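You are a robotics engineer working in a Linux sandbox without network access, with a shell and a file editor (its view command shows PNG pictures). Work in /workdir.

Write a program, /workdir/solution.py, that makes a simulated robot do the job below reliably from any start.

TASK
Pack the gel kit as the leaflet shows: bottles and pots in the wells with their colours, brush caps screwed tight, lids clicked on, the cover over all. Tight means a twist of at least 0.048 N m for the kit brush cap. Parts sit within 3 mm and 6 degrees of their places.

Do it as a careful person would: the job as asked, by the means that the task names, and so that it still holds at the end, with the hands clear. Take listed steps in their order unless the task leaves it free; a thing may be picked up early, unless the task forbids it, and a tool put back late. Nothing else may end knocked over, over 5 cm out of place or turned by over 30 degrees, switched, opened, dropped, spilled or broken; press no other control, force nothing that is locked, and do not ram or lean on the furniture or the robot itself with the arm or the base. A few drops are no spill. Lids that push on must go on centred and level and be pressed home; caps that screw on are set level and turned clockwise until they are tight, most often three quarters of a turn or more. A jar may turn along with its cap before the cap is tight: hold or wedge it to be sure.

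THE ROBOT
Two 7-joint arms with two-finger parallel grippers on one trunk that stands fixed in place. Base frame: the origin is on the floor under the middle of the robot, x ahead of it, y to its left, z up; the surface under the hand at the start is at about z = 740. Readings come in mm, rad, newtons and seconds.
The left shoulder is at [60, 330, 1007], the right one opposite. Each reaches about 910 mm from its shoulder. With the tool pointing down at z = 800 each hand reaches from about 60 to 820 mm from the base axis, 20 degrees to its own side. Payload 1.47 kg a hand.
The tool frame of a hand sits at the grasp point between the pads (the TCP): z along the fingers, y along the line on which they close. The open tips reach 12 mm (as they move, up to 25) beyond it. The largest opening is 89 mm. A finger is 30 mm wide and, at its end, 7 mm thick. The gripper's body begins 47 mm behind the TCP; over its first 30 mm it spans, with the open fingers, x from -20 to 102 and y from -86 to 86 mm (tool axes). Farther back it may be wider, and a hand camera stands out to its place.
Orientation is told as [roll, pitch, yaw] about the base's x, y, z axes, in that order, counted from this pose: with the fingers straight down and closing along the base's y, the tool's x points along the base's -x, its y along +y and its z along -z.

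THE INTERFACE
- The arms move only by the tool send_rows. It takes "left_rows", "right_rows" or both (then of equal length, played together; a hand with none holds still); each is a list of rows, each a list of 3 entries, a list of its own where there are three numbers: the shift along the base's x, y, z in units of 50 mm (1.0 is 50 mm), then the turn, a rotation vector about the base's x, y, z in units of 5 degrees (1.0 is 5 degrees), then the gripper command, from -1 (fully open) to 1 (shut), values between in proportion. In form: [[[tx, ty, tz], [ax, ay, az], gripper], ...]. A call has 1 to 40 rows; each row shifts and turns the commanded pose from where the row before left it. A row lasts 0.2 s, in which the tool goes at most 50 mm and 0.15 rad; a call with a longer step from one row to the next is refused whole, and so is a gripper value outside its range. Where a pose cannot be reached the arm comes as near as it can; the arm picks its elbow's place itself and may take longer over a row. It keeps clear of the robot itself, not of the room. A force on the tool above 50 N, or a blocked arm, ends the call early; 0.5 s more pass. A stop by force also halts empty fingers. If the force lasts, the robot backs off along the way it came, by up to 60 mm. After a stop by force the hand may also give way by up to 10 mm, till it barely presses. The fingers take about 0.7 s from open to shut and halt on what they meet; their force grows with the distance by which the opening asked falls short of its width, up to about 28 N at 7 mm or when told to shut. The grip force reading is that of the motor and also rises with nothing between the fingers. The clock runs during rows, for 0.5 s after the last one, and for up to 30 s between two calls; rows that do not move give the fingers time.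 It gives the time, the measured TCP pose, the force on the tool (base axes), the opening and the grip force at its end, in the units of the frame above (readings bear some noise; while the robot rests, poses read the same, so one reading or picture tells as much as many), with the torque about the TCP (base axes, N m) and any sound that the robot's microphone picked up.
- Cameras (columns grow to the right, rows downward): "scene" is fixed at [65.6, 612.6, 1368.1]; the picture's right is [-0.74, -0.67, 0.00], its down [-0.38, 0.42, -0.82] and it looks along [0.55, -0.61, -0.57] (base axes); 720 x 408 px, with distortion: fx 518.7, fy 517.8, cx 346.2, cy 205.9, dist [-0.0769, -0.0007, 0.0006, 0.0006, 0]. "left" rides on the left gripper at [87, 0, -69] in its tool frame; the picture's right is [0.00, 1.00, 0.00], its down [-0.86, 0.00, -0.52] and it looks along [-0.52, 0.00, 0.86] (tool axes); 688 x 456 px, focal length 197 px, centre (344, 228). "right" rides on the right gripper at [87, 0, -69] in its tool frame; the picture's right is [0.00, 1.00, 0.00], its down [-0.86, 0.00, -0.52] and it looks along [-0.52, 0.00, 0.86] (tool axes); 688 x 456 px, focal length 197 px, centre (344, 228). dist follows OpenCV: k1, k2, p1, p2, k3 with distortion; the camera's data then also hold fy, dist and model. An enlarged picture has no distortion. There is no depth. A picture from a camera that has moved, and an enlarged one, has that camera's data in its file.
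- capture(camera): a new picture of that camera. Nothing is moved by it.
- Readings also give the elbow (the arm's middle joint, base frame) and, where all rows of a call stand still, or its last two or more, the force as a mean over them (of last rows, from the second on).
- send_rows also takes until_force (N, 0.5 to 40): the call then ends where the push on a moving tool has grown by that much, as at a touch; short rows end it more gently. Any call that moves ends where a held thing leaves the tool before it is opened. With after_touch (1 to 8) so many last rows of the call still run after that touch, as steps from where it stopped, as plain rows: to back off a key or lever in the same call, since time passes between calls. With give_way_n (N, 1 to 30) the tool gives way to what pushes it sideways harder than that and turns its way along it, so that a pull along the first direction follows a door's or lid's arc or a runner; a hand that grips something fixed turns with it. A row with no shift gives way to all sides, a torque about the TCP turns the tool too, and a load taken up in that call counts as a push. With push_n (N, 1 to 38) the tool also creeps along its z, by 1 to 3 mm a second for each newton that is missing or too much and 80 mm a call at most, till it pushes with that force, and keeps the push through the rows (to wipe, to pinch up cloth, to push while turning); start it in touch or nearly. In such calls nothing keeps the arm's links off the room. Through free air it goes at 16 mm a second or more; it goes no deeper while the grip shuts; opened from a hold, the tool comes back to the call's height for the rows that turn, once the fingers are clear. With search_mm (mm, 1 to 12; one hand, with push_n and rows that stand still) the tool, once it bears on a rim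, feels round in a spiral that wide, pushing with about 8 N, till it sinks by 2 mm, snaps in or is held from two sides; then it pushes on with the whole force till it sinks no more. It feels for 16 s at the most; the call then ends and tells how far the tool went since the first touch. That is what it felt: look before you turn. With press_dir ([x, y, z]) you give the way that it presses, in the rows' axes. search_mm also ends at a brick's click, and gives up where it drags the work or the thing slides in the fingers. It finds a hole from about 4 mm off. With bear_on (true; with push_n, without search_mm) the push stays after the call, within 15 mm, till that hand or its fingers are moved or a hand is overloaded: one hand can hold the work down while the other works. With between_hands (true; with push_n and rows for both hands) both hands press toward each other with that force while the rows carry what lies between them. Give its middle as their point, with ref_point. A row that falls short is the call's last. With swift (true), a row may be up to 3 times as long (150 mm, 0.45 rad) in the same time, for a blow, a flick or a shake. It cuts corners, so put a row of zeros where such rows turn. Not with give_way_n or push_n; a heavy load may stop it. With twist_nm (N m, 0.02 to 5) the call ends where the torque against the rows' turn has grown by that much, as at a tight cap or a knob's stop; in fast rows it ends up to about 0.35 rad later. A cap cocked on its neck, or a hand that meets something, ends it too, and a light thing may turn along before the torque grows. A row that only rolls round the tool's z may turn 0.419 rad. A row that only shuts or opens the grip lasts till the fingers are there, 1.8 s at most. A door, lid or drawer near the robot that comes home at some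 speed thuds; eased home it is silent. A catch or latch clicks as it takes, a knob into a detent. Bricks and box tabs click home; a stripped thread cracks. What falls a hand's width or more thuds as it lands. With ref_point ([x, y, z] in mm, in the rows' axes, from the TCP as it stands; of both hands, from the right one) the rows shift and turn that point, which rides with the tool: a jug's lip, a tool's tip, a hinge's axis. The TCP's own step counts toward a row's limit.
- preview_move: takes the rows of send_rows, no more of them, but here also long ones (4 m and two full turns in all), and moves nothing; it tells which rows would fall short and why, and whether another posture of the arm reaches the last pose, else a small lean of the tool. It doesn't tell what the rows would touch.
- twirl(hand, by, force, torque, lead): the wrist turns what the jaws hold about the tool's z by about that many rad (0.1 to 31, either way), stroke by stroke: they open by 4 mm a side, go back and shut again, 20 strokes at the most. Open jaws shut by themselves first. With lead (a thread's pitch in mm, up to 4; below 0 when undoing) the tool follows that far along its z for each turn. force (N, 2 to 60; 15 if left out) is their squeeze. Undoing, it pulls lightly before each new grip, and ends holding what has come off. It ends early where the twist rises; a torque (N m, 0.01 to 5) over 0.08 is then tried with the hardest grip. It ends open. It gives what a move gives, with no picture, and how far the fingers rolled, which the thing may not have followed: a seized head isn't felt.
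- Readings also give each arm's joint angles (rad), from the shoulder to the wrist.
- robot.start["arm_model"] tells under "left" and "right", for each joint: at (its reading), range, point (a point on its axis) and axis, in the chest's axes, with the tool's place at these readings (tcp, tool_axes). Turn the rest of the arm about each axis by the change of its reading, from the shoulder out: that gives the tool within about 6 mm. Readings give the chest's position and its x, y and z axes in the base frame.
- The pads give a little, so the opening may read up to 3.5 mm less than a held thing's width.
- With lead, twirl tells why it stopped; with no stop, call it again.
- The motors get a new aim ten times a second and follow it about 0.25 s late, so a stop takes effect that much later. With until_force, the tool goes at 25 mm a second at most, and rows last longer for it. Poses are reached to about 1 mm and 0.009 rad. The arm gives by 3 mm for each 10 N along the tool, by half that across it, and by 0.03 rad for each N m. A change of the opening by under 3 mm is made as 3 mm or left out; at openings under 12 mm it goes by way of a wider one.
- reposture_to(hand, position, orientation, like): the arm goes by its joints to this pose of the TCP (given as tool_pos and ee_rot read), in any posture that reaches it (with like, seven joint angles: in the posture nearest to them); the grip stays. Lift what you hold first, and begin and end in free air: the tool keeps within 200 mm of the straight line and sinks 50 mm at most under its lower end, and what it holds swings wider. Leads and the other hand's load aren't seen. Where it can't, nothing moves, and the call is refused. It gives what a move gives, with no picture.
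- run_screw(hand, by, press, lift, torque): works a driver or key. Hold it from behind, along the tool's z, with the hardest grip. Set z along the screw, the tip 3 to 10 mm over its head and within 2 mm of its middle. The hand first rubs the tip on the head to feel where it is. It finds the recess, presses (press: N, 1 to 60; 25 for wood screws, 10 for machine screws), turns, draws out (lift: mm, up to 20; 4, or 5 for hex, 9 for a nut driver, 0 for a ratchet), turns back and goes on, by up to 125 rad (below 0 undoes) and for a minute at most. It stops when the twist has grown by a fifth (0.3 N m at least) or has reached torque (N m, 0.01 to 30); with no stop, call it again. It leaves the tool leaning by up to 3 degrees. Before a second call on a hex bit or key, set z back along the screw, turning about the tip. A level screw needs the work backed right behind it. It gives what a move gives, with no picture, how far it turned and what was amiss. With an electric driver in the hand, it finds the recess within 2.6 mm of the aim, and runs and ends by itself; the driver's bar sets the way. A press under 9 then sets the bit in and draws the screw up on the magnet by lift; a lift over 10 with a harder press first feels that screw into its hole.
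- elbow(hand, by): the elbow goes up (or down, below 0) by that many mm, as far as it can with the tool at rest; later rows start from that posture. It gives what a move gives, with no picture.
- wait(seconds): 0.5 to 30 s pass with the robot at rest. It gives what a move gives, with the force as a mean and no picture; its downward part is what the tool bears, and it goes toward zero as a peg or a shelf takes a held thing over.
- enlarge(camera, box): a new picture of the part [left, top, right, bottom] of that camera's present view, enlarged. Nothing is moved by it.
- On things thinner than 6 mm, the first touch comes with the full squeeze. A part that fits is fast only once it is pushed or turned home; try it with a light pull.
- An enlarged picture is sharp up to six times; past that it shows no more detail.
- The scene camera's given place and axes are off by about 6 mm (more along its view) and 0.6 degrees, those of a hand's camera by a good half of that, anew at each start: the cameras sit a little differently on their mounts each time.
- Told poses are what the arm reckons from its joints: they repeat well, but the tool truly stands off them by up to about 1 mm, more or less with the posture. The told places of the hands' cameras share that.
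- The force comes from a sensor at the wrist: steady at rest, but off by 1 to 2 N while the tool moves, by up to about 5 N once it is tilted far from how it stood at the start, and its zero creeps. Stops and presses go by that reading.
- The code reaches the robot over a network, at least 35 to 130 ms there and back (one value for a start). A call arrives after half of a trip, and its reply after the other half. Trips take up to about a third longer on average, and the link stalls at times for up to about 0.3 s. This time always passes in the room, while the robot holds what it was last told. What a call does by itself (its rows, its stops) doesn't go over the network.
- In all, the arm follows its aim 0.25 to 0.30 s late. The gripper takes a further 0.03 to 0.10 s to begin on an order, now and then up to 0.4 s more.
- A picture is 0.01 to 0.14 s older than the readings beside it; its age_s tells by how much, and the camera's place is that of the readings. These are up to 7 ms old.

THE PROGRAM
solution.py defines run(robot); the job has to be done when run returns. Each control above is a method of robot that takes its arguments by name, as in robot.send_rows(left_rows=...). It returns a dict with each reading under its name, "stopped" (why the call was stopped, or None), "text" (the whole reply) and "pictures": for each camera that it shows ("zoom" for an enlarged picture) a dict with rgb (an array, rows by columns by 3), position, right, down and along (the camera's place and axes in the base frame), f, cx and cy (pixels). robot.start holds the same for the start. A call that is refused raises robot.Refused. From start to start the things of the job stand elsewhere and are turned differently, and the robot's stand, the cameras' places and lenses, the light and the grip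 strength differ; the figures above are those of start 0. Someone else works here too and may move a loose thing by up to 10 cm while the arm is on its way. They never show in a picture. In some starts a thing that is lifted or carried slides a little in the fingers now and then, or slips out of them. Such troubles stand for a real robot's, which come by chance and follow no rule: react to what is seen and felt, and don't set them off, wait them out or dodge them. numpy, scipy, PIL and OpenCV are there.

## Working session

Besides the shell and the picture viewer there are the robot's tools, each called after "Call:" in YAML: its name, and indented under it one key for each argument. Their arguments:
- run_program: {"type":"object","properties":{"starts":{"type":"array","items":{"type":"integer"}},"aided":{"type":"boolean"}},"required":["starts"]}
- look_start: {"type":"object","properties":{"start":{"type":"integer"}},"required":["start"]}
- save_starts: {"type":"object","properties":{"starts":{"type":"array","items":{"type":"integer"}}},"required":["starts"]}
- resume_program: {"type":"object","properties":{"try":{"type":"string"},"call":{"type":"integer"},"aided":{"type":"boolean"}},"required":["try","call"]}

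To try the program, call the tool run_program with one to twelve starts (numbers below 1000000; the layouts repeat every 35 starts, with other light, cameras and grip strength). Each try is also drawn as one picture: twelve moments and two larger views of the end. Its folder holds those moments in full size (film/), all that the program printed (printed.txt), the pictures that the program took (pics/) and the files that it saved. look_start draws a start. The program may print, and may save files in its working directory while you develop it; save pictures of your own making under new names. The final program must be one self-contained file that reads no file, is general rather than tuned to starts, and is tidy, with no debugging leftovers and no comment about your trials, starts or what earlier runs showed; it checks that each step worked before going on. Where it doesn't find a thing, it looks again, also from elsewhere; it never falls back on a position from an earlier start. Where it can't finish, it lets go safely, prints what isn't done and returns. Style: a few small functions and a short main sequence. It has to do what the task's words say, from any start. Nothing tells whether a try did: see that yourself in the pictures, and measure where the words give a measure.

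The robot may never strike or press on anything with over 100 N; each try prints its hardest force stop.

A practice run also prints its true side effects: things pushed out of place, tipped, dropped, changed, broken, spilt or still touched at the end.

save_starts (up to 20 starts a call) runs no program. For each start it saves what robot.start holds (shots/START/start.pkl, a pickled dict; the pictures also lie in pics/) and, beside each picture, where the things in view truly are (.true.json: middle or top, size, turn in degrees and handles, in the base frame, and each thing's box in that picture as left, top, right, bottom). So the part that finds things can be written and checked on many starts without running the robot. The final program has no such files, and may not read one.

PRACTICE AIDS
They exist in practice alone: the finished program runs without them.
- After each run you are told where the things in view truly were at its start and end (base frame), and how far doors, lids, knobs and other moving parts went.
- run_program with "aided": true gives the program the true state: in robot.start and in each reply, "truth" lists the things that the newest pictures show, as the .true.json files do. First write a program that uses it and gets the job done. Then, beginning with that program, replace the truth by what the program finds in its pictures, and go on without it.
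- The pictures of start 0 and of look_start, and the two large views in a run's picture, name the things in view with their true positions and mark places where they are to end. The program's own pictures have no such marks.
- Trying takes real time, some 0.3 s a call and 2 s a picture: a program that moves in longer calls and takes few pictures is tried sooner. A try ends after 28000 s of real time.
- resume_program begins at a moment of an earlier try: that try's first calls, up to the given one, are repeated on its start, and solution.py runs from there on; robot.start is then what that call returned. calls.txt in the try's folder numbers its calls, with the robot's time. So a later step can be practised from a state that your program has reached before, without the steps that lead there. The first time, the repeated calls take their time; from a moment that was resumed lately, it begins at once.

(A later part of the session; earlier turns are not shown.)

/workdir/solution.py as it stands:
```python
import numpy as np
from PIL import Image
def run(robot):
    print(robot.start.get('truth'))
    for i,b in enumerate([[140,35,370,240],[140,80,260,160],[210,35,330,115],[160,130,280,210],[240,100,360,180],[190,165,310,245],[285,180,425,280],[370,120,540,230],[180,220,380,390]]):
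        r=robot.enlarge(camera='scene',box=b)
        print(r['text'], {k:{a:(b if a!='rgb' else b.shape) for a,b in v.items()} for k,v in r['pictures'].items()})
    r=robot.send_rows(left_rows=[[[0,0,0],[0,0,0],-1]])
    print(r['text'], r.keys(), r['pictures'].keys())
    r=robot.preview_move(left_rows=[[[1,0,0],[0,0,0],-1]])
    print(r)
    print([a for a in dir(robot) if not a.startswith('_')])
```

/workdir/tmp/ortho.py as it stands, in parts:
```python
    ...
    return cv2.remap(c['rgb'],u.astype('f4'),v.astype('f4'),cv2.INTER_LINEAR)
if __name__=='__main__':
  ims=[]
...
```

View /workdir/tmp/o0.png

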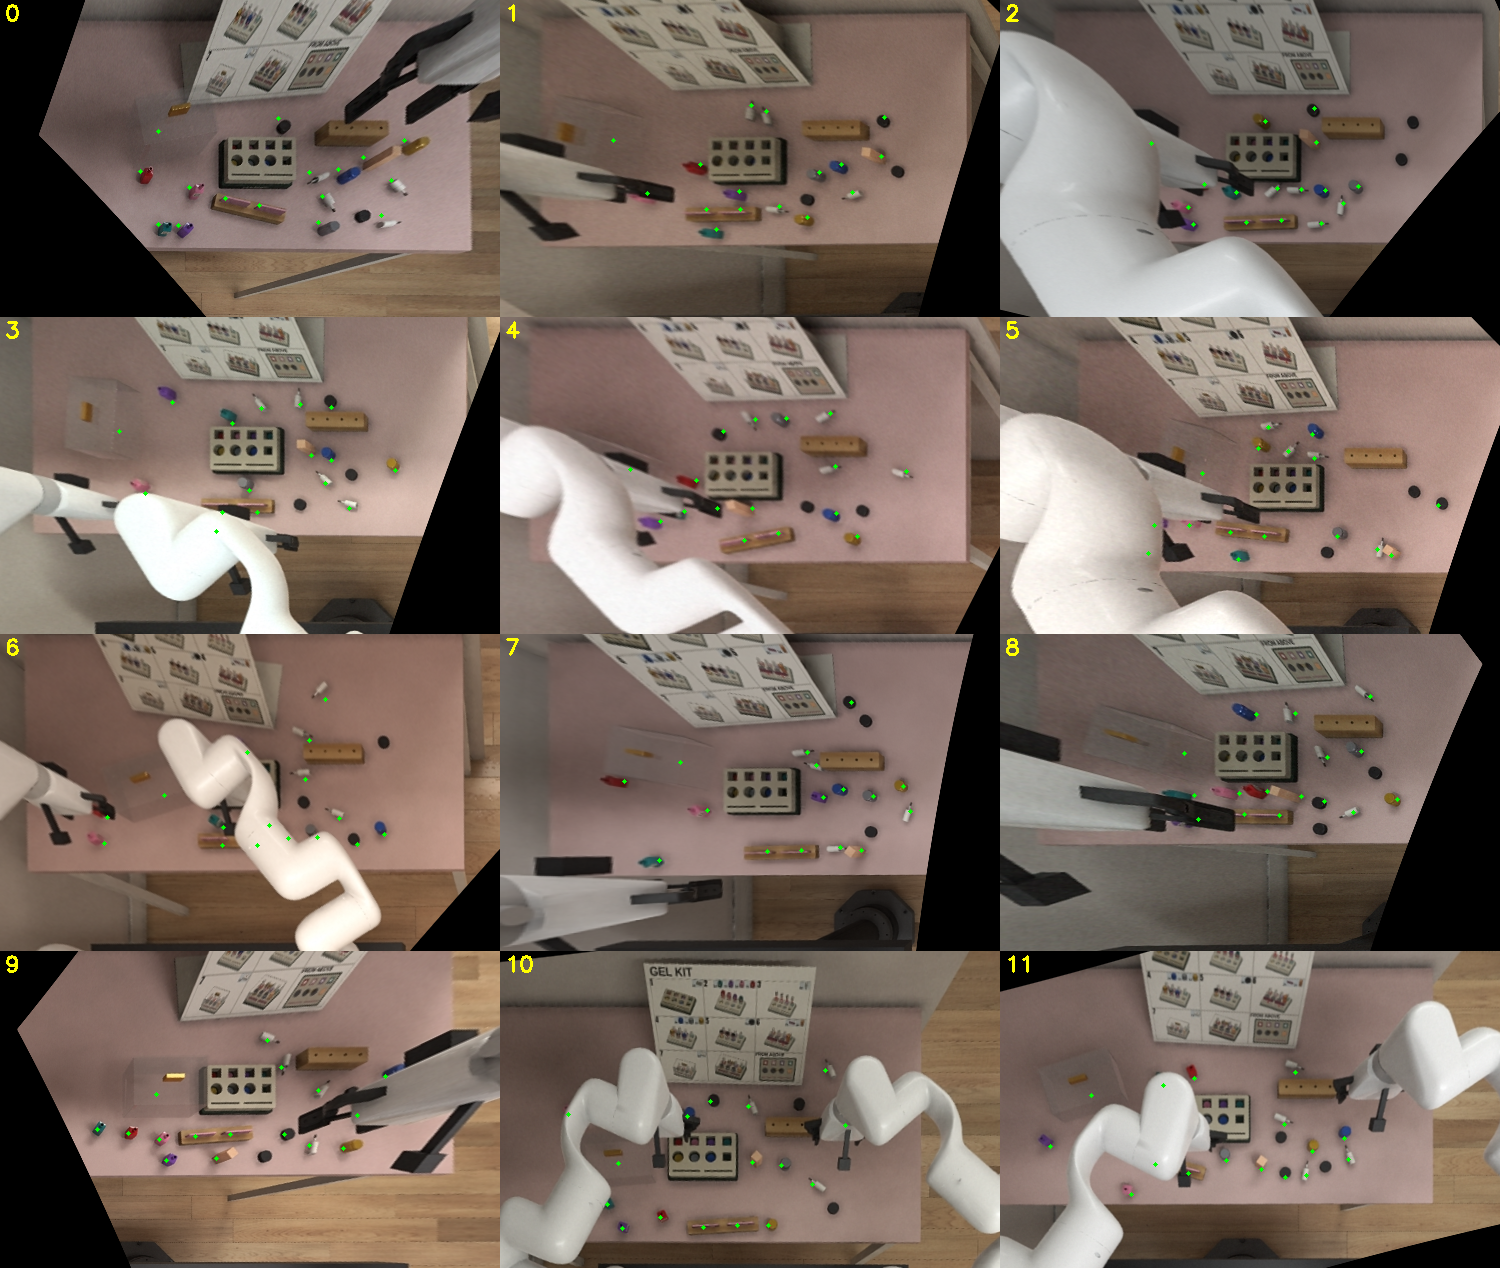

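View /workdir/tmp/o1.png

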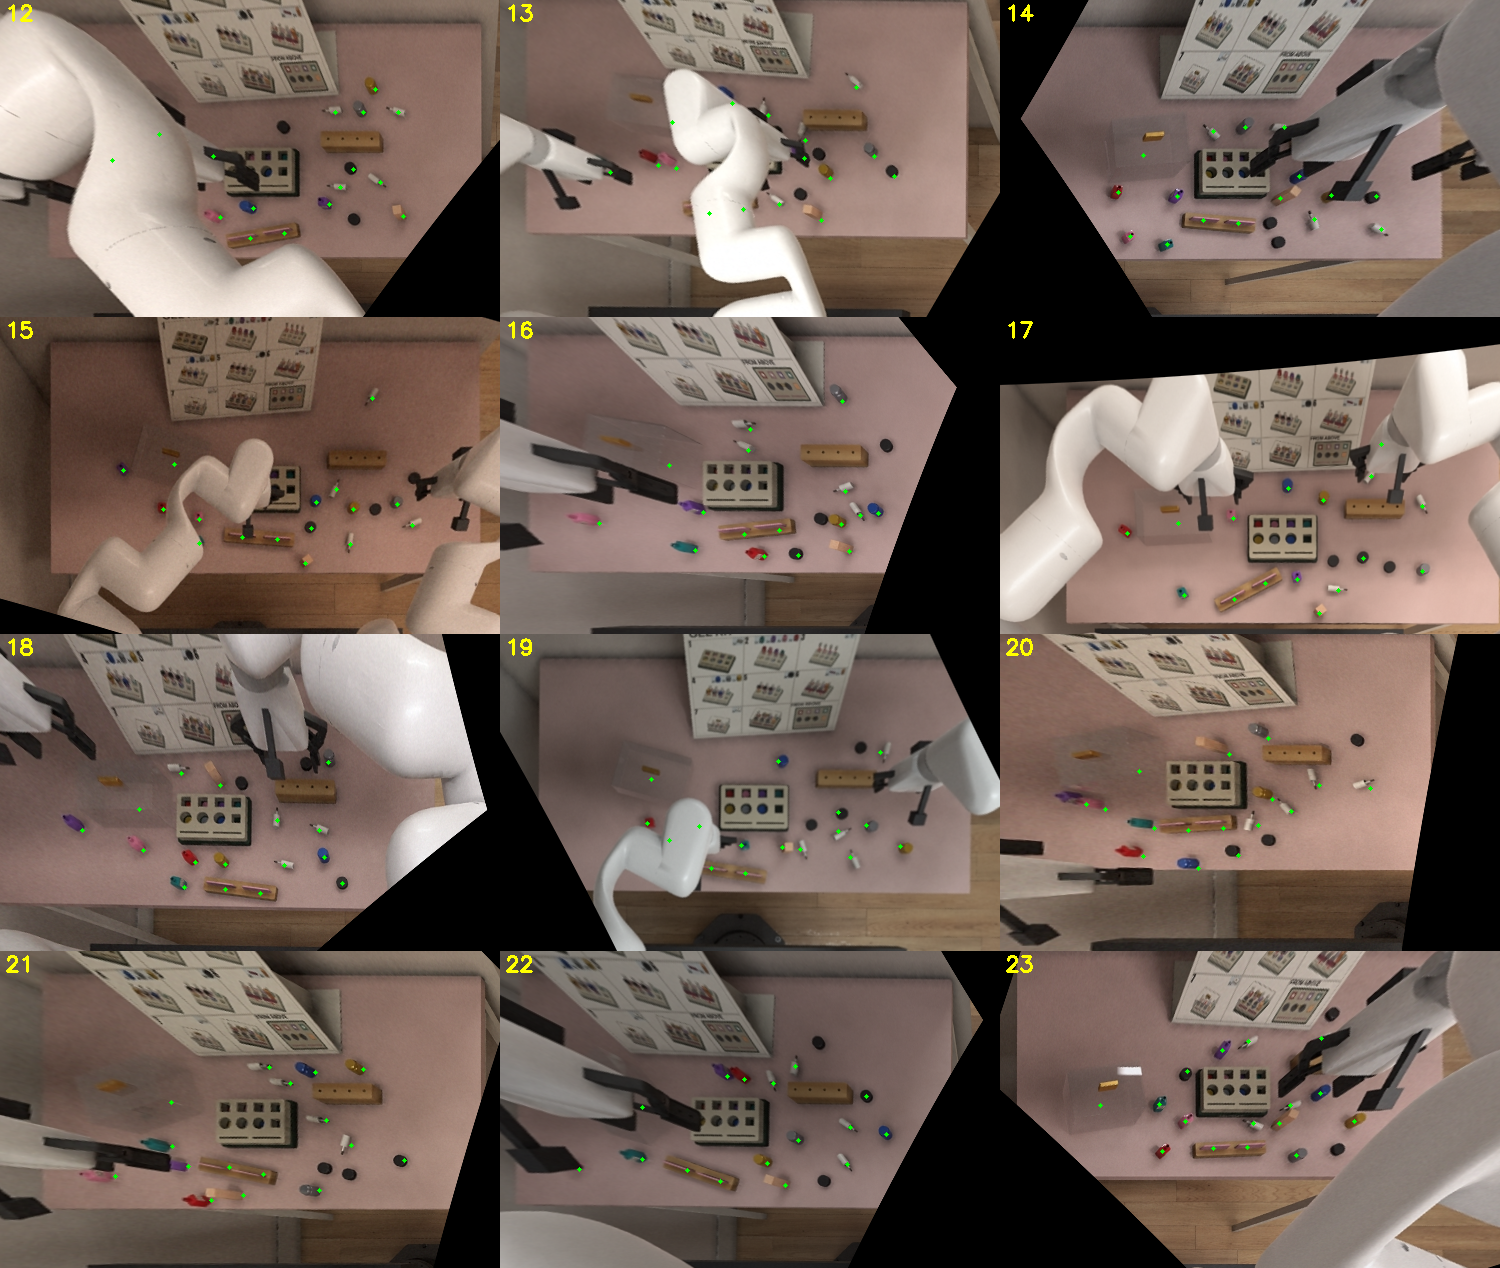

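View /workdir/tmp/o2.png

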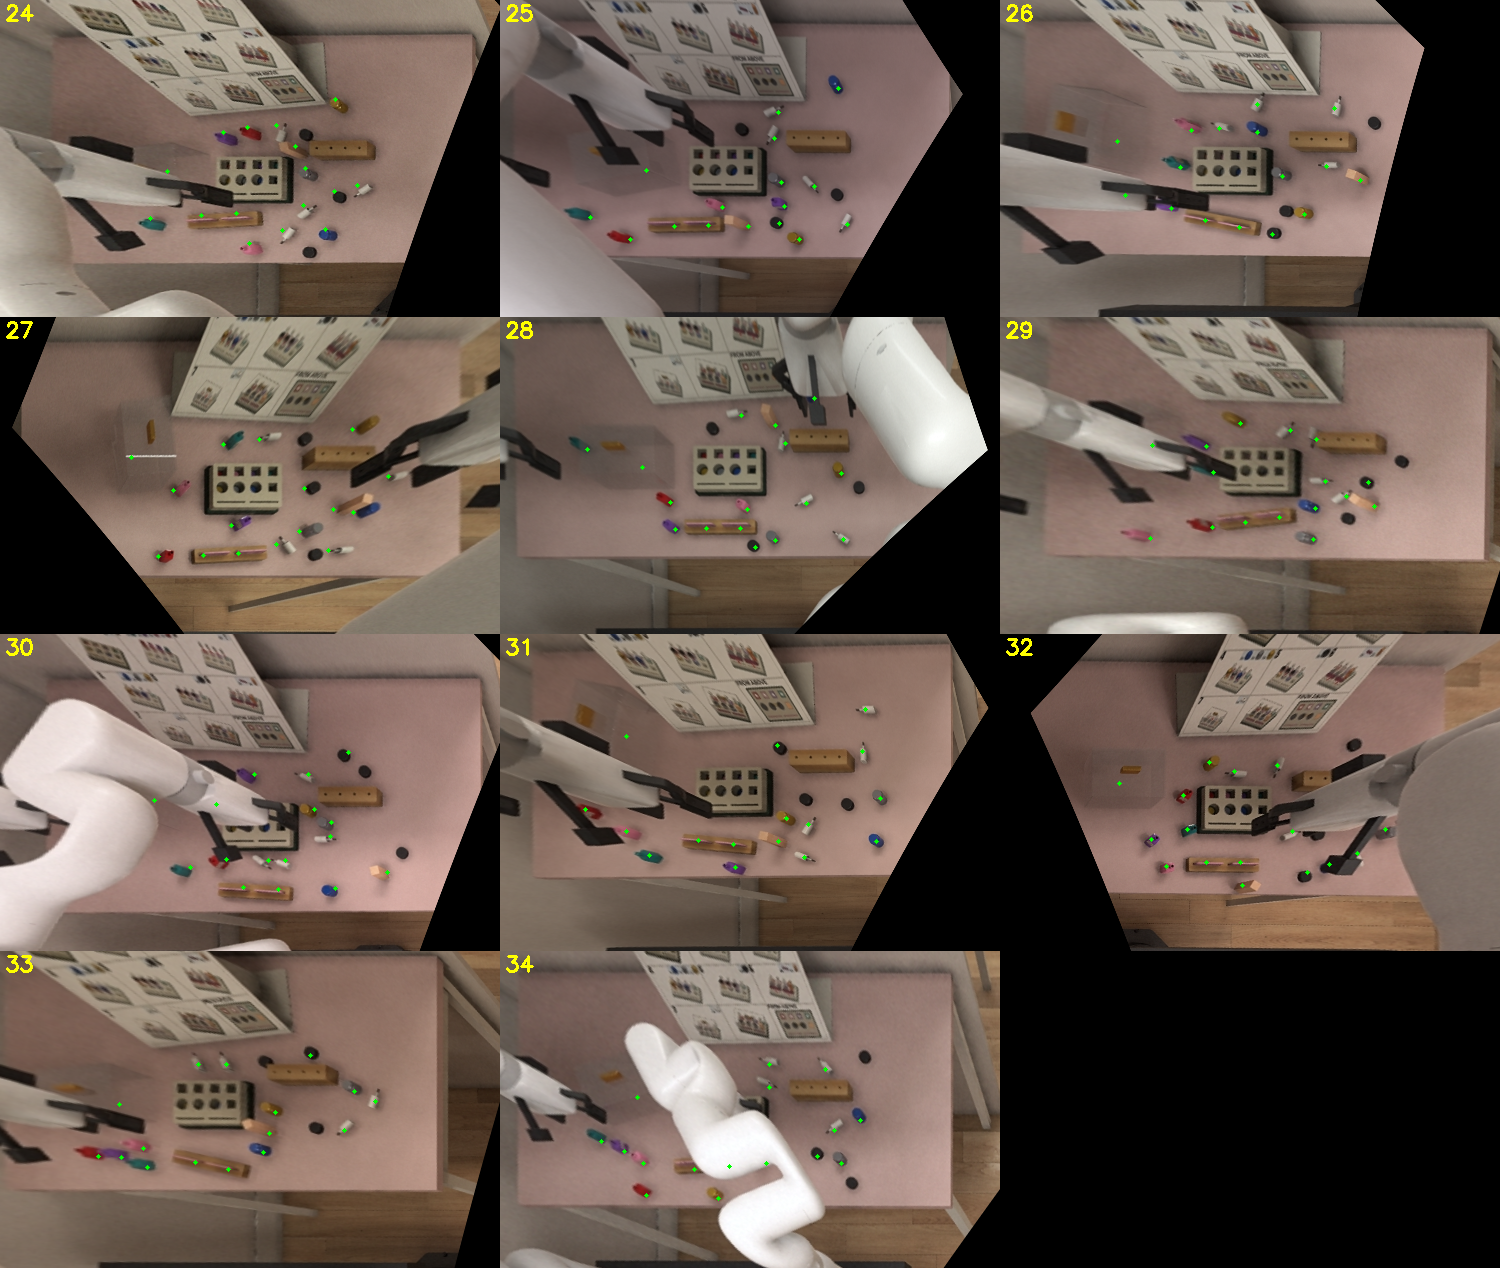

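```bash
cd /workdir; cat > tmp/lay2.py <<'EOF'
import json,pickle,numpy as np
np.set_printoptions(linewidth=200,suppress=True,precision=3)
for i in range(35):
    d=pickle.load(open(f'shots/{i}/start.pkl','rb'))
    T=json.load(open(f'shots/{i}/pics/000_scene.true.json'))['things']
    s=''
    for t in T:
        x,y,_=t['centre']; r=np.hypot(x-60,abs(y)-330)
        if r>700: s+=f" {t['name'].split()[-1]}({x:.0f},{y:.0f},{t['yaw']:.0f})={r:.0f}"
    c=d['pictures']['left']
    print(i,c['position']-d['left_tool_pos'],d['pictures']['right']['position']-d['right_tool_pos'],s)
EOF
python tmp/lay2.py
mkdir -p dev; cat > dev/lib0.py <<'EOF'
import numpy as np, pickle, time
from scipy.spatial.transform import Rotation as Rot
R0=np.diag([-1.,1,-1])
def rv(v): return Rot.from_rotvec(v).as_matrix()
def Rz(a): return rv([0,0,a])
def Ry(a): return rv([0,a,0])
def Rx(a): return rv([a,0,0])
D=np.pi/180
class Arm:
    def __init__(s,robot,side):
        s.r=robot; s.side=side; s.g=-1; s.read(robot.start)
    def read(s,r):
        s.last=r
        s.p=np.array(r[s.side+'_tool_pos']); s.R=Rot.from_euler('xyz',r[s.side+'_ee_rot']).as_matrix()@R0
        s.q=np.array(r[s.side+'_joint angles']); s.gap=r[s.side+'_finger_gap']; s.F=np.array(r[s.side+'_force'])
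        return r
    def rows(s,ways,step=40,rstep=0.13):
        p,R=s.p,s.R; out=[]
        for p2,R2 in ways:
            p2=np.array(p2,float); w=Rot.from_matrix(R2@R.T).as_rotvec()
            n=max(1,int(np.ceil(max(np.linalg.norm(p2-p)/step,np.linalg.norm(w)/rstep))))
            out+=[[((p2-p)/n/50).tolist(),(w/n/(5*D)).tolist(),s.g]]*n
            p,R=p2,R2
        return out
    def send(s,rows,**k):
        for i in range(0,len(rows),40):
            r=s.read(s.r.send_rows(**{s.side+'_rows':rows[i:i+40]},**k))
            if r['stopped']: print('STOP',r['stopped']); break
        return r
    def go(s,p,R=None,step=40,via=(),**k):
        R=s.R if R is None else R
        r=s.send(s.rows(list(via)+[(p,R)],step),**k)
        print(s.side,'go',np.round(p,1),'err',np.round(s.p-p,1),np.round(Rot.from_matrix(s.R@R.T).as_rotvec(),3),'F',s.F,'q',s.q,'t',r['clock'],extra(r))
        return r
    def turn(s,a):
        n=int(abs(a)/1.0)+1
        return s.go(s.p,Rz(a)@s.R,via=[(s.p,Rz(a*i/n)@s.R) for i in range(1,n)])
    def grip(s,g):
        s.g=g; r=s.send([[[0,0,0],[0,0,0],g]]); print(s.side,'grip',g,'gap',s.gap,r[s.side+'_grip_force'],'F',s.F,extra(r)); return r
KNOWN=('tool_pos','ee_rot','_force','mean force','_torque','finger_gap','joint angles','_elbow','chest ','clock','joints allow')
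def extra(r): return [l for l in r['text'].split('\n') if not any(k in l.split(':')[0] for k in KNOWN)]
SHOTS=[]
def shot(robot,cam,box=None,tag=''):
    r=robot.capture(camera=cam) if box is None else robot.enlarge(camera=cam,box=[int(b) for b in box])
    c=dict(list(r['pictures'].values())[0]); c['cam']=cam; c['tag']=tag; c['truth']=r.get('truth')
    SHOTS.append(c); return c,r
def dump(): pickle.dump(SHOTS,open('shots.pkl','wb'))
def proj(c,P):
    d=np.asarray(P,float)-c['position']; z=d@c['along']
    return np.stack([d@c['right']/z*c['f']+c['cx'],d@c['down']/z*c['f']+c['cy']],-1)
def hand_cam(a):
    return dict(position=a.p+a.R@[86.4,0,-70],right=a.R@[0,1,0],down=a.R@[-.8563,0,-.5165],along=a.R@[-.5165,0,.8563],f=197.4,cx=344,cy=228)
def zoom(a,P,half,tag=''):
    c=hand_cam(a); u=proj(c,P); d=(np.array(P)-c['position'])@c['along']; h=half*197.4/d
    k,r=shot(a.r,a.side,[max(0,u[0]-1.5*h),max(0,u[1]-h),min(688,u[0]+1.5*h),min(456,u[1]+h)],tag)
    k['p']=a.p.copy(); k['R']=a.R.copy(); k['gap']=a.gap
    return k
EOF
cat > dev/e1.py <<'EOF'
def run(robot):
    import os; print(os.getcwd(), os.listdir('.'), os.path.exists('/workdir/dev'))
    L=Arm(robot,'left'); Rr=Arm(robot,'right')
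    T=np.array([618,-10,765.])
    t0=time.time()
    def view(a,target,yaw,pitch,dist,half,tag,pre=None):
        R=Rz(yaw*D)@Ry(pitch*D)@R0
        cam=np.array(target)-dist*(R@[-.5165,0,.8563])
        p=cam-R@[86.4,0,-70]
        a.go(p,R,via=pre or ())
        k=zoom(a,target,half,tag); print(tag,k['f'],k['cx'],k['cy'],k['rgb'].shape,k['age_s'],time.time()-t0)
    view(L,T,0,31,260,85,'top')
    c,r=shot(robot,'left'); print(r['text'],r.keys())
    view(L,T,0,0,260,85,'front')
    view(L,T,60,0,260,100,'o60')
    view(L,T,120,0,260,100,'o120')
    view(L,T,90,-10,260,100,'o90')
    L.go([450,200,1000],Rz(90*D)@R0)
    view(Rr,T,0,0,260,85,'front')
    view(Rr,T,-60,0,260,100,'o-60')
    view(Rr,T,-120,0,260,100,'o-120')
    C=[700,-295,770]
    view(Rr,C,-90,10,230,100,'rest')
    view(Rr,C,-20,10,230,70,'rest')
    view(Rr,C,-20,-20,230,70,'rest')
    view(Rr,[512,-217,749],-60,0,180,35,'cap')
    view(Rr,[434,-205,755],-60,-15,180,28,'pot')
    view(Rr,[470,-330,745],-60,-15,200,45,'lid')
    view(Rr,[495,22,755],-20,0,230,80,'rack')
    Rr.go([450,-300,1000],Rz(-20*D)@R0)
    view(L,[424,244,760],90,-10,200,45,'bottles')
    view(L,[539,182,760],10,-15,180,28,'bottle')
    L.go([500,250,1000],Rz(10*D)@R0)
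    view(L,[705,276,832],10,0,260,110,'cover')
    view(L,[705,276,840],10,-10,170,30,'knob')
    view(L,[705,276,840],90,-10,170,30,'knob')
    L.go([500,250,1000],Rz(90*D)@R0)
    for g in [-1,-.5,0,.3,.6,.8,1]:
        L.grip(g); k,_=shot(robot,'left',[220,220,468,385],'fing'); k['gap']=L.gap;k['p']=L.p.copy(); k['R']=L.R.copy()
    dump()
EOF
cat dev/lib0.py dev/e1.py > solution.py
```

```text
0 [-86.4  -0.6  70. ] [-86.4   1.   70.1]  lid(745,-85,34)=727
1 [-86.4   0.6  70.4] [-87.4  -0.2  70.3]  cap(784,-5,-97)=794 cap(766,-50,-71)=759
2 [-87.4   0.1  70.2] [-86.2  -0.7  70.1]  pot(735,-45,96)=733 lid(776,-193,43)=729
3 [-86.6  -0.4  70. ] [-86.    0.6  70.2]  bottle(845,232,-175)=791 bottle(781,52,164)=773 cap(825,-33,-54)=821 cap(838,-151,-95)=798 lid(830,-245,-70)=775
4 [-86.2  -0.9  69.7] [-86.8   0.8  69.9]  pot(795,-110,162)=767 cap(793,-16,124)=797 cap(812,-242,31)=757 lid(757,80,-50)=740
5 [-87.4   0.3  70.1] [-86.6  -0.5  69.8]  pot(707,-25,-96)=715 pot(747,-188,-6)=702 cap(768,-54,11)=760
6 [-87.   -0.3  69.9] [-86.    0.5  69.8]  bottle(744,8,-29)=756 cap(904,-225,43)=851 cap(780,-177,159)=736
7 [-86.5  -0.5  70.1] [-86.4   0.9  69.7]  cap(746,-171,-171)=704 lid(895,-305,-101)=835
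8 [-87.    1.1  70. ] [-87.3  -0.6  70. ]  pot(858,-18,-54)=857 cap(863,-135,100)=826 cap(914,-361,-39)=855
9 [-86.1  -0.4  70. ] [-86.8   1.1  70.1]  cap(831,-51,-23)=820 cap(752,-93,-102)=731
10 [-86.    0.4  70. ] [-87.4   0.   69.6] 
11 [-87.   -0.4  69.9] [-85.9   0.2  70.3]  cap(735,-137,160)=702
12 [-87.4  -0.1  70. ] [-86.1  -0.5  69.7]  pot(831,-375,-14)=772 pot(764,-341,98)=704 cap(764,-256,4)=708 cap(762,-445,-18)=711
13 [-86.2   0.   70. ] [-86.9   0.7  69.9]  pot(790,54,-148)=780 cap(839,-318,-40)=779 cap(754,-55,87)=746
14 [-86.1  -0.1  70.2] [-87.2   0.8  69.5]  pot(719,13,-173)=731
15 [-87.5   0.2  69.5] [-86.4  -0.4  69.9]  cap(856,-366,55)=797
16 [-86.5  -0.4  69.9] [-86.4   0.8  69.9]  pot(846,-278,159)=788 cap(763,-2,3)=776 cap(701,4,156)=719
17 [-85.8   0.2  70. ] [-87.5   0.   70.4] 
18 [-87.4  -0.2  70.1] [-85.7  -0.4  70.2] 
19 [-87.2   0.6  69.9] [-87.1  -0.4  69.7]  pot(718,-84,-169)=702
20 [-86.5  -0.3  69.9] [-86.6   0.9  69.8]  pot(788,-55,105)=778 block(738,63,-92)=729
21 [-86.8   0.5  69.4] [-87.1  -0.7  69.7]  cap(750,-58,4)=742
22 [-86.    0.6  69.9] [-87.6   0.2  69.9]  bottle(716,18,133)=726 bottle(725,68,14)=715 cap(753,-136,-97)=720
23 [-85.9   0.   67.2] [-85.9  -0.1  70. ]  bottle(803,83,66)=783 cap(828,5,-151)=834 cap(839,-215,24)=787
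24 [-86.1   0.6  70. ] [-87.7   0.4  70.1]  bottle(718,9,175)=732 pot(802,-255,162)=746 cap(724,-79,-107)=710
25 [-86.2  -0.7  69.9] [-86.6   0.7  70. ]  pot(834,-266,-158)=777 cap(762,-84,26)=744
26 [-86.7   0.6  70.5] [-87.3  -0.6  70. ]  pot(703,-23,116)=713 cap(776,-254,-104)=720 cap(787,-21,64)=790
27 [-86.2   0.3  69.8] [-87.5   0.3  70. ]  bottle(718,79,-63)=704 pot(763,-307,-148)=703 cap(734,-28,5)=739
28 [-86.3  -0.1  69.9] [-86.6   0.8  69.9]  pot(856,-192,-121)=808 block(776,-76,-104)=760 cap(804,27,11)=803
29 [-87.4   0.1  70.1] [-86.4  -1.2  70.2]  pot(782,28,-45)=783 cap(759,-120,48)=730
30 [-87.4  -0.3  70.2] [-85.   -0.5  69.1] 
31 [-86.6  -0.7  69.8] [-86.3   0.9  70.2]  cover(793,370,168)=734 cap(874,-346,-1)=814 lid(765,-81,-16)=748
32 [-87.4  -0.1  70.3] [-86.4  -0.4  70.3] 
33 [-87.4   0.3  69.9] [-86.2  -0.9  69.7]  cap(759,154,115)=721 cap(759,72,-66)=745 lid(786,-181,62)=741
34 [-87.1  -0.5  69.7] [-86.1   0.6  70. ]  cap(759,-58,-11)=750
```

Call:
run_program:
  starts: [0]
  aided: true

```text
start 0: the program crashed; ended at 26 s after 28 calls; force stops 0; side effects: none; picture: runs/004_start0/film.png
truly, at the start (base frame, mm): red kit bottle middle [585.0, 329.0, 760.0], turned 0.0 degrees; pink kit bottle middle [539.0, 182.0, 760.0], turned -94.0 degrees; purple kit bottle middle [424.0, 214.0, 760.0], turned 140.0 degrees; teal kit bottle middle [426.0, 274.0, 760.0], turned -95.0 degrees; gold glitter pot middle [680.0, -462.0, 755.0], turned -138.0 degrees; silver glitter pot middle [434.0, -205.0, 755.0], turned 15.0 degrees; blue glitter pot middle [591.0, -265.0, 755.0], turned -81.0 degrees; buffing block middle [629.0, -339.0, 768.0], turned 86.0 degrees; mini emery board middle [506.0, 73.0, 757.0], turned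 -103.0 degrees; mini emery board middle [483.0, -29.0, 757.0], turned -103.0 degrees; clear kit cover middle [705.0, 276.0, 786.0], turned 101.0 degrees; kit brush cap middle [453.0, -394.0, 748.0], turned -172.0 degrees; kit brush cap middle [512.0, -217.0, 749.0], turned 120.0 degrees; kit brush cap middle [558.0, -423.0, 749.0], turned -44.0 degrees; kit brush cap middle [584.0, -179.0, 749.0], turned -155.0 degrees; pot lid middle [745.0, -85.0, 745.0], turned 34.0 degrees
truly, at the end (base frame, mm): red kit bottle middle [585.0, 329.0, 760.0], turned 0.0 degrees; pink kit bottle middle [539.0, 182.0, 760.0], turned -94.0 degrees; purple kit bottle middle [424.0, 214.0, 760.0], turned 140.0 degrees; teal kit bottle middle [426.0, 274.0, 760.0], turned -95.0 degrees; gold glitter pot middle [680.0, -462.0, 755.0], turned -138.0 degrees; silver glitter pot middle [434.0, -205.0, 755.0], turned 15.0 degrees; blue glitter pot middle [591.0, -265.0, 755.0], turned -81.0 degrees; buffing block middle [629.0, -339.0, 768.0], turned 86.0 degrees; mini emery board middle [506.0, 73.0, 757.0], turned -103.0 degrees; mini emery board middle [483.0, -29.0, 757.0], turned -103.0 degrees; clear kit cover middle [705.0, 276.0, 786.0], turned 101.0 degrees; kit brush cap middle [453.0, -394.0, 748.0], turned -172.0 degrees; kit brush cap middle [512.0, -217.0, 749.0], turned 120.0 degrees; kit brush cap middle [558.0, -423.0, 749.0], turned -44.0 degrees; kit brush cap middle [584.0, -179.0, 749.0], turned -155.0 degrees; pot lid middle [745.0, -85.0, 745.0], turned 34.0 degrees
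6  900.6] err [-3.3  7.3  0.3] [ 0.004 -0.009  0.01 ] F [-0.5  0.4 -0.1] q [-2.534 -1.447  1.292  1.014  1.604  2.04   3.06 ] t 21.7 ['right hand out of reach, approached as far as the arm can: row 8 (row 8: joint 7 at its end (1 is at the shoulder); short by 9.0 mm and 0.017 rad)']
rest 750.0 368.7 216.6 (456, 688, 3) 0.039 19.886106967926025
right go [ 630.6 -269.7  878.2] err [-1.4  0.7 -0.3] [ 0.003  0.001 -0.001] F [ 0.7 -0.3  0.1] q [-1.852 -1.745  1.264  1.974  1.721  1.587  2.861] t 23.5 []
rest 750.0 347.8 224.2 (456, 688, 3) 0.029 21.515501499176025
right go [ 508.7 -211.3  833.1] err [ 88.5 -42.7  32.4] [-0.167 -0.201  0.509] F [ 0.7 -0.2  0.3] q [-1.765 -1.635  1.335  2.007  1.576  1.557  3.056] t 24.7 ['right hand out of reach, approached as far as the arm can: row 2 (row 2: joint 7 at its end (1 is at the shoulder); short by 9.0 mm and 0.052 rad)']
cap 780.3 438.9 901.5 (456, 688, 3) 0.054 23.055142879486084
right go [ 419.9 -180.6  834.6] err [176.2 -73.1  31. ] [ 0.02  -0.013  0.508] F [ 0.5 -0.1  0.2] q [-1.758 -1.62   1.344  2.009  1.562  1.543  3.063] t 25.7 ['right hand out of reach, approached as far as the arm can: row 1 (row 1: joint 7 at its end (1 is at the shoulder); short by 38.0 mm and 0.105 rad)']
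Traceback (most recent call last):
  File "solution.py", line 84, in run
    view(Rr,[434,-205,755],-60,-15,180,28,'pot')
    ~~~~^^^^^^^^^^^^^^^^^^^^^^^^^^^^^^^^^^^^^^^^
  File "solution.py", line 68, in view
    k=zoom(a,target,half,tag); print(tag,k['f'],k['cx'],k['cy'],k['rgb'].shape,k['age_s'],time.time()-t0)
  File "solution.py", line 55, in zoom
    k,r=shot(a.r,a.side,[max(0,u[0]-1.5*h),max(0,u[1]-h),min(688,u[0]+1.5*h),min(456,u[1]+h)],tag)
        ~~~~^^^^^^^^^^^^^^^^^^^^^^^^^^^^^^^^^^^^^^^^^^^^^^^^^^^^^^^^^^^^^^^^^^^^^^^^^^^^^^^^^^^^^^
  File "solution.py", line 44, in shot
    r=robot.capture(camera=cam) if box is None else robot.enlarge(camera=cam,box=[int(b) for b in box])
                                                    ~~~~~~~~~~~~~^^^^^^^^^^^^^^^^^^^^^^^^^^^^^^^^^^^^^^
Refused: -168 is not a number from 0 to 456
```

```bash
cd /workdir; d=$(ls -d runs/* | tail -1); ls $d; cut -c1-330 $d/printed.txt
```

```text
calls.txt
film
film.png
pics
printed.txt
solution.py
/workdir/runs/004_start0 ['.link', 'solution.py', 'printed.txt', 'pics'] True
left go [655.6 -10.  920.5] err [-68.2  33.1  39.6] [-0.002 -0.18  -0.002] F [-0.3 -0.2  0.3] q [ 0.428  1.051  0.124  0.436  0.072  1.974 -2.621] t 2.0 ['left hand out of reach, approached as far as the arm can: row 5 (row 5: the arm is stretched; short by 13.0 mm and 0.035 rad)']
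top 810.8 434.4 143.8 (456, 688, 3) 0.028 1.882617473602295
taken dict_keys(['stopped', 'text', 'taken', 'truth', 'pictures'])
left go [570.1 -10.  917.6] err [-0.8 -0.2 -0.3] [0.002 0.006 0.005] F [-0.2 -0.1  0. ] q [ 0.485  0.534  0.136  1.459 -0.075  1.159 -2.503] t 3.9 []
front 697.6 345.8 226.2 (456, 688, 3) 0.041 4.037811517715454
left go [594.1 -51.5 917.6] err [ 0.5  0.5 -1.1] [ 0.007  0.002 -0.002] F [ 0.1  0.  -0.5] q [ 0.632  0.716 -0.017  1.162  0.007  1.269 -1.48 ] t 6.5 []
o60 592.1 345.5 231.0 (456, 688, 3) 0.024 6.517160654067993
left go [641.9 -51.5 917.6] err [ 1.  -0.4  1.8] [ 0.006 -0.002 -0.002] F [-0.2 -0.1  0. ] q [ 0.644  0.981 -0.164  0.705  0.131  1.463 -0.511] t 9.1 []
o120 596.0 341.0 232.5 (456, 688, 3) 0.04 8.588565349578857
left go [618.  -83.7 907. ] err [12.8 19.5  6.3] [-0.104 -0.03   0.312] F [ 0.6  0.2 -0.3] q [ 0.66   1.11  -0.145  0.48   0.077  1.602 -0.667] t 10.6 ['left hand out of reach, approached as far as the arm can: row 3 (row 3: the arm is stretched; short by 8.0 mm and 0.105 rad)']
o90 588.2 351.5 232.5 (456, 688, 3) 0.042 10.12585973739624
left go [ 450  200 1000] err [-0.2  1.2  0. ] [ 0.003 -0.004 -0.002] F [-0.1  0.  -0.2] q [ 0.555 -0.223 -0.215  2.178 -0.056  1.182 -1.208] t 13.5 []
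right go [570.1 -10.  917.6] err [-0.   0.9 -0.5] [-0.008 -0.005  0.002] F [0.1 0.1 0.1] q [-1.782 -1.524  1.203  1.426  1.567  1.937  3.063] t 16.2 []
front 692.3 344.0 231.5 (456, 688, 3) 0.036 14.17856240272522
right go [594.1  31.5 917.6] err [-25.2 -41.8  -0.4] [-4.000e-03  1.000e-03  1.047e+00] F [0.  0.7 0.1] q [-1.789 -1.548  1.175  1.435  1.599  1.963  3.06 ] t 17.2 ['right hand out of reach, approached as far as the arm can: row 1 (row 1: joint 7 at its end (1 is at the shoulder); short by 6.0 mm and 0.122 rad)']
o-60 592.1 344.0 228.0 (456, 688, 3) 0.049 15.363057613372803
right go [641.9  31.5 917.6] err [-73.1 -41.5  -0.4] [-0.003  0.004  2.094] F [-0.1  0.4 -0.1] q [-1.789 -1.546  1.175  1.435  1.599  1.963  3.06 ] t 18.2 ['right hand out of reach, approached as far as the arm can: row 1 (row 1: joint 7 at its end (1 is at the shoulder); short by 5.0 mm and 0.122 rad)']
o-120 595.5 344.0 226.5 (456, 688, 3) 0.053 16.514672994613647
right go [ 700.  -285.1  900.6] err [-131.2  275.    16.5] [-0.141 -0.135  1.567] F [-0.1  0.8  0. ] q [-1.789 -1.546  1.175  1.435  1.599  1.963  3.06 ] t 19.2 ['right hand out of reach, approached as far as the arm can: row 1 (row 1: joint 7 at its end (1 is at the shoulder); short by 24.0 mm and 0.122 rad)']
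rest 681.8 993.5 62.2 (456, 688, 3) 0.034 17.892101287841797
right go [ 690.7 -291.6  900.6] err [-3.3  7.3  0.3] [ 0.004 -0.009  0.01 ] F [-0.5  0.4 -0.1] q [-2.534 -1.447  1.292  1.014  1.604  2.04   3.06 ] t 21.7 ['right hand out of reach, approached as far as the arm can: row 8 (row 8: joint 7 at its end (1 is at the shoulder); short by 9.0 mm and 0.017 rad)']
rest 750.0 368.7 216.6 (456, 688, 3) 0.039 19.886106967926025
right go [ 630.6 -269.7  878.2] err [-1.4  0.7 -0.3] [ 0.003  0.001 -0.001] F [ 0.7 -0.3  0.1] q [-1.852 -1.745  1.264  1.974  1.721  1.587  2.861] t 23.5 []
rest 750.0 347.8 224.2 (456, 688, 3) 0.029 21.515501499176025
right go [ 508.7 -211.3  833.1] err [ 88.5 -42.7  32.4] [-0.167 -0.201  0.509] F [ 0.7 -0.2  0.3] q [-1.765 -1.635  1.335  2.007  1.576  1.557  3.056] t 24.7 ['right hand out of reach, approached as far as the arm can: row 2 (row 2: joint 7 at its end (1 is at the shoulder); short by 9.0 mm and 0.052 rad)']
cap 780.3 438.9 901.5 (456, 688, 3) 0.054 23.055142879486084
right go [ 419.9 -180.6  834.6] err [176.2 -73.1  31. ] [ 0.02  -0.013  0.508] F [ 0.5 -0.1  0.2] q [-1.758 -1.62   1.344  2.009  1.562  1.543  3.063] t 25.7 ['right hand out of reach, approached as far as the arm can: row 1 (row 1: joint 7 at its end (1 is at the shoulder); short by 38.0 mm and 0.105 rad)']
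Traceback (most recent call last):
  File "solution.py", line 84, in run
    view(Rr,[434,-205,755],-60,-15,180,28,'pot')
    ~~~~^^^^^^^^^^^^^^^^^^^^^^^^^^^^^^^^^^^^^^^^
  File "solution.py", line 68, in view
    k=zoom(a,target,half,tag); print(tag,k['f'],k['cx'],k['cy'],k['rgb'].shape,k['age_s'],time.time()-t0)
  File "solution.py", line 55, in zoom
    k,r=shot(a.r,a.side,[max(0,u[0]-1.5*h),max(0,u[1]-h),min(688,u[0]+1.5*h),min(456,u[1]+h)],tag)
        ~~~~^^^^^^^^^^^^^^^^^^^^^^^^^^^^^^^^^^^^^^^^^^^^^^^^^^^^^^^^^^^^^^^^^^^^^^^^^^^^^^^^^^^^^^
  File "solution.py", line 44, in shot
    r=robot.capture(camera=cam) if box is None else robot.enlarge(camera=cam,box=[int(b) for b in box])
                                                    ~~~~~~~~~~~~~^^^^^^^^^^^^^^^^^^^^^^^^^^^^^^^^^^^^^^
Refused: -168 is not a number from 0 to 456
```

```bash
cd /workdir; d=runs/004_start0; ls $d/pics | grep png | tr '\n' ' '; cat > dev/mont.py <<'EOF'
import sys,cv2,numpy as np
def mont(ims,out,cols=2,scale=1.0):
    h=max(i.shape[0] for i in ims); w=max(i.shape[1] for i in ims)
    ims=[cv2.copyMakeBorder(i,0,h-i.shape[0],0,w-i.shape[1],cv2.BORDER_CONSTANT) for i in ims]
    while len(ims)%cols: ims.append(ims[0]*0)
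    m=np.vstack([np.hstack(ims[i:i+cols]) for i in range(0,len(ims),cols)])
    if scale!=1: m=cv2.resize(m,None,fx=scale,fy=scale,interpolation=cv2.INTER_AREA)
    cv2.imwrite(out,m)
if __name__=='__main__':
    import glob
    d=sys.argv[1]; cols=int(sys.argv[2]); sc=float(sys.argv[3]); ims=[]
    for n in sys.argv[4:]:
        f=glob.glob(f'{d}/pics/{int(n):03d}_*.png')[0]; im=cv2.imread(f); cv2.putText(im,n,(5,25),0,0.8,(0,255,255),2); ims.append(im)
    mont(ims,'/workdir/tmp/a.png',cols,sc)
EOF
python dev/mont.py $d 2 1 1 3 4 7 11 12
```

```text
000_left.png 000_right.png 000_scene.png 002_zoom.png 003_left.png 005_zoom.png 008_zoom.png 010_zoom.png 012_zoom.png 016_zoom.png 018_zoom.png 020_zoom.png 023_zoom.png 025_zoom.png 027_zoom.png 030_zoom.png Traceback (most recent call last):
  File "/workdir/dev/mont.py", line 13, in <module>
    f=glob.glob(f'{d}/pics/{int(n):03d}_*.png')[0]; im=cv2.imread(f); cv2.putText(im,n,(5,25),0,0.8,(0,255,255),2); ims.append(im)
      ~~~~~~~~~~~~~~~~~~~~~~~~~~~~~~~~~~~~~~~~~^^^
IndexError: list index out of range
```

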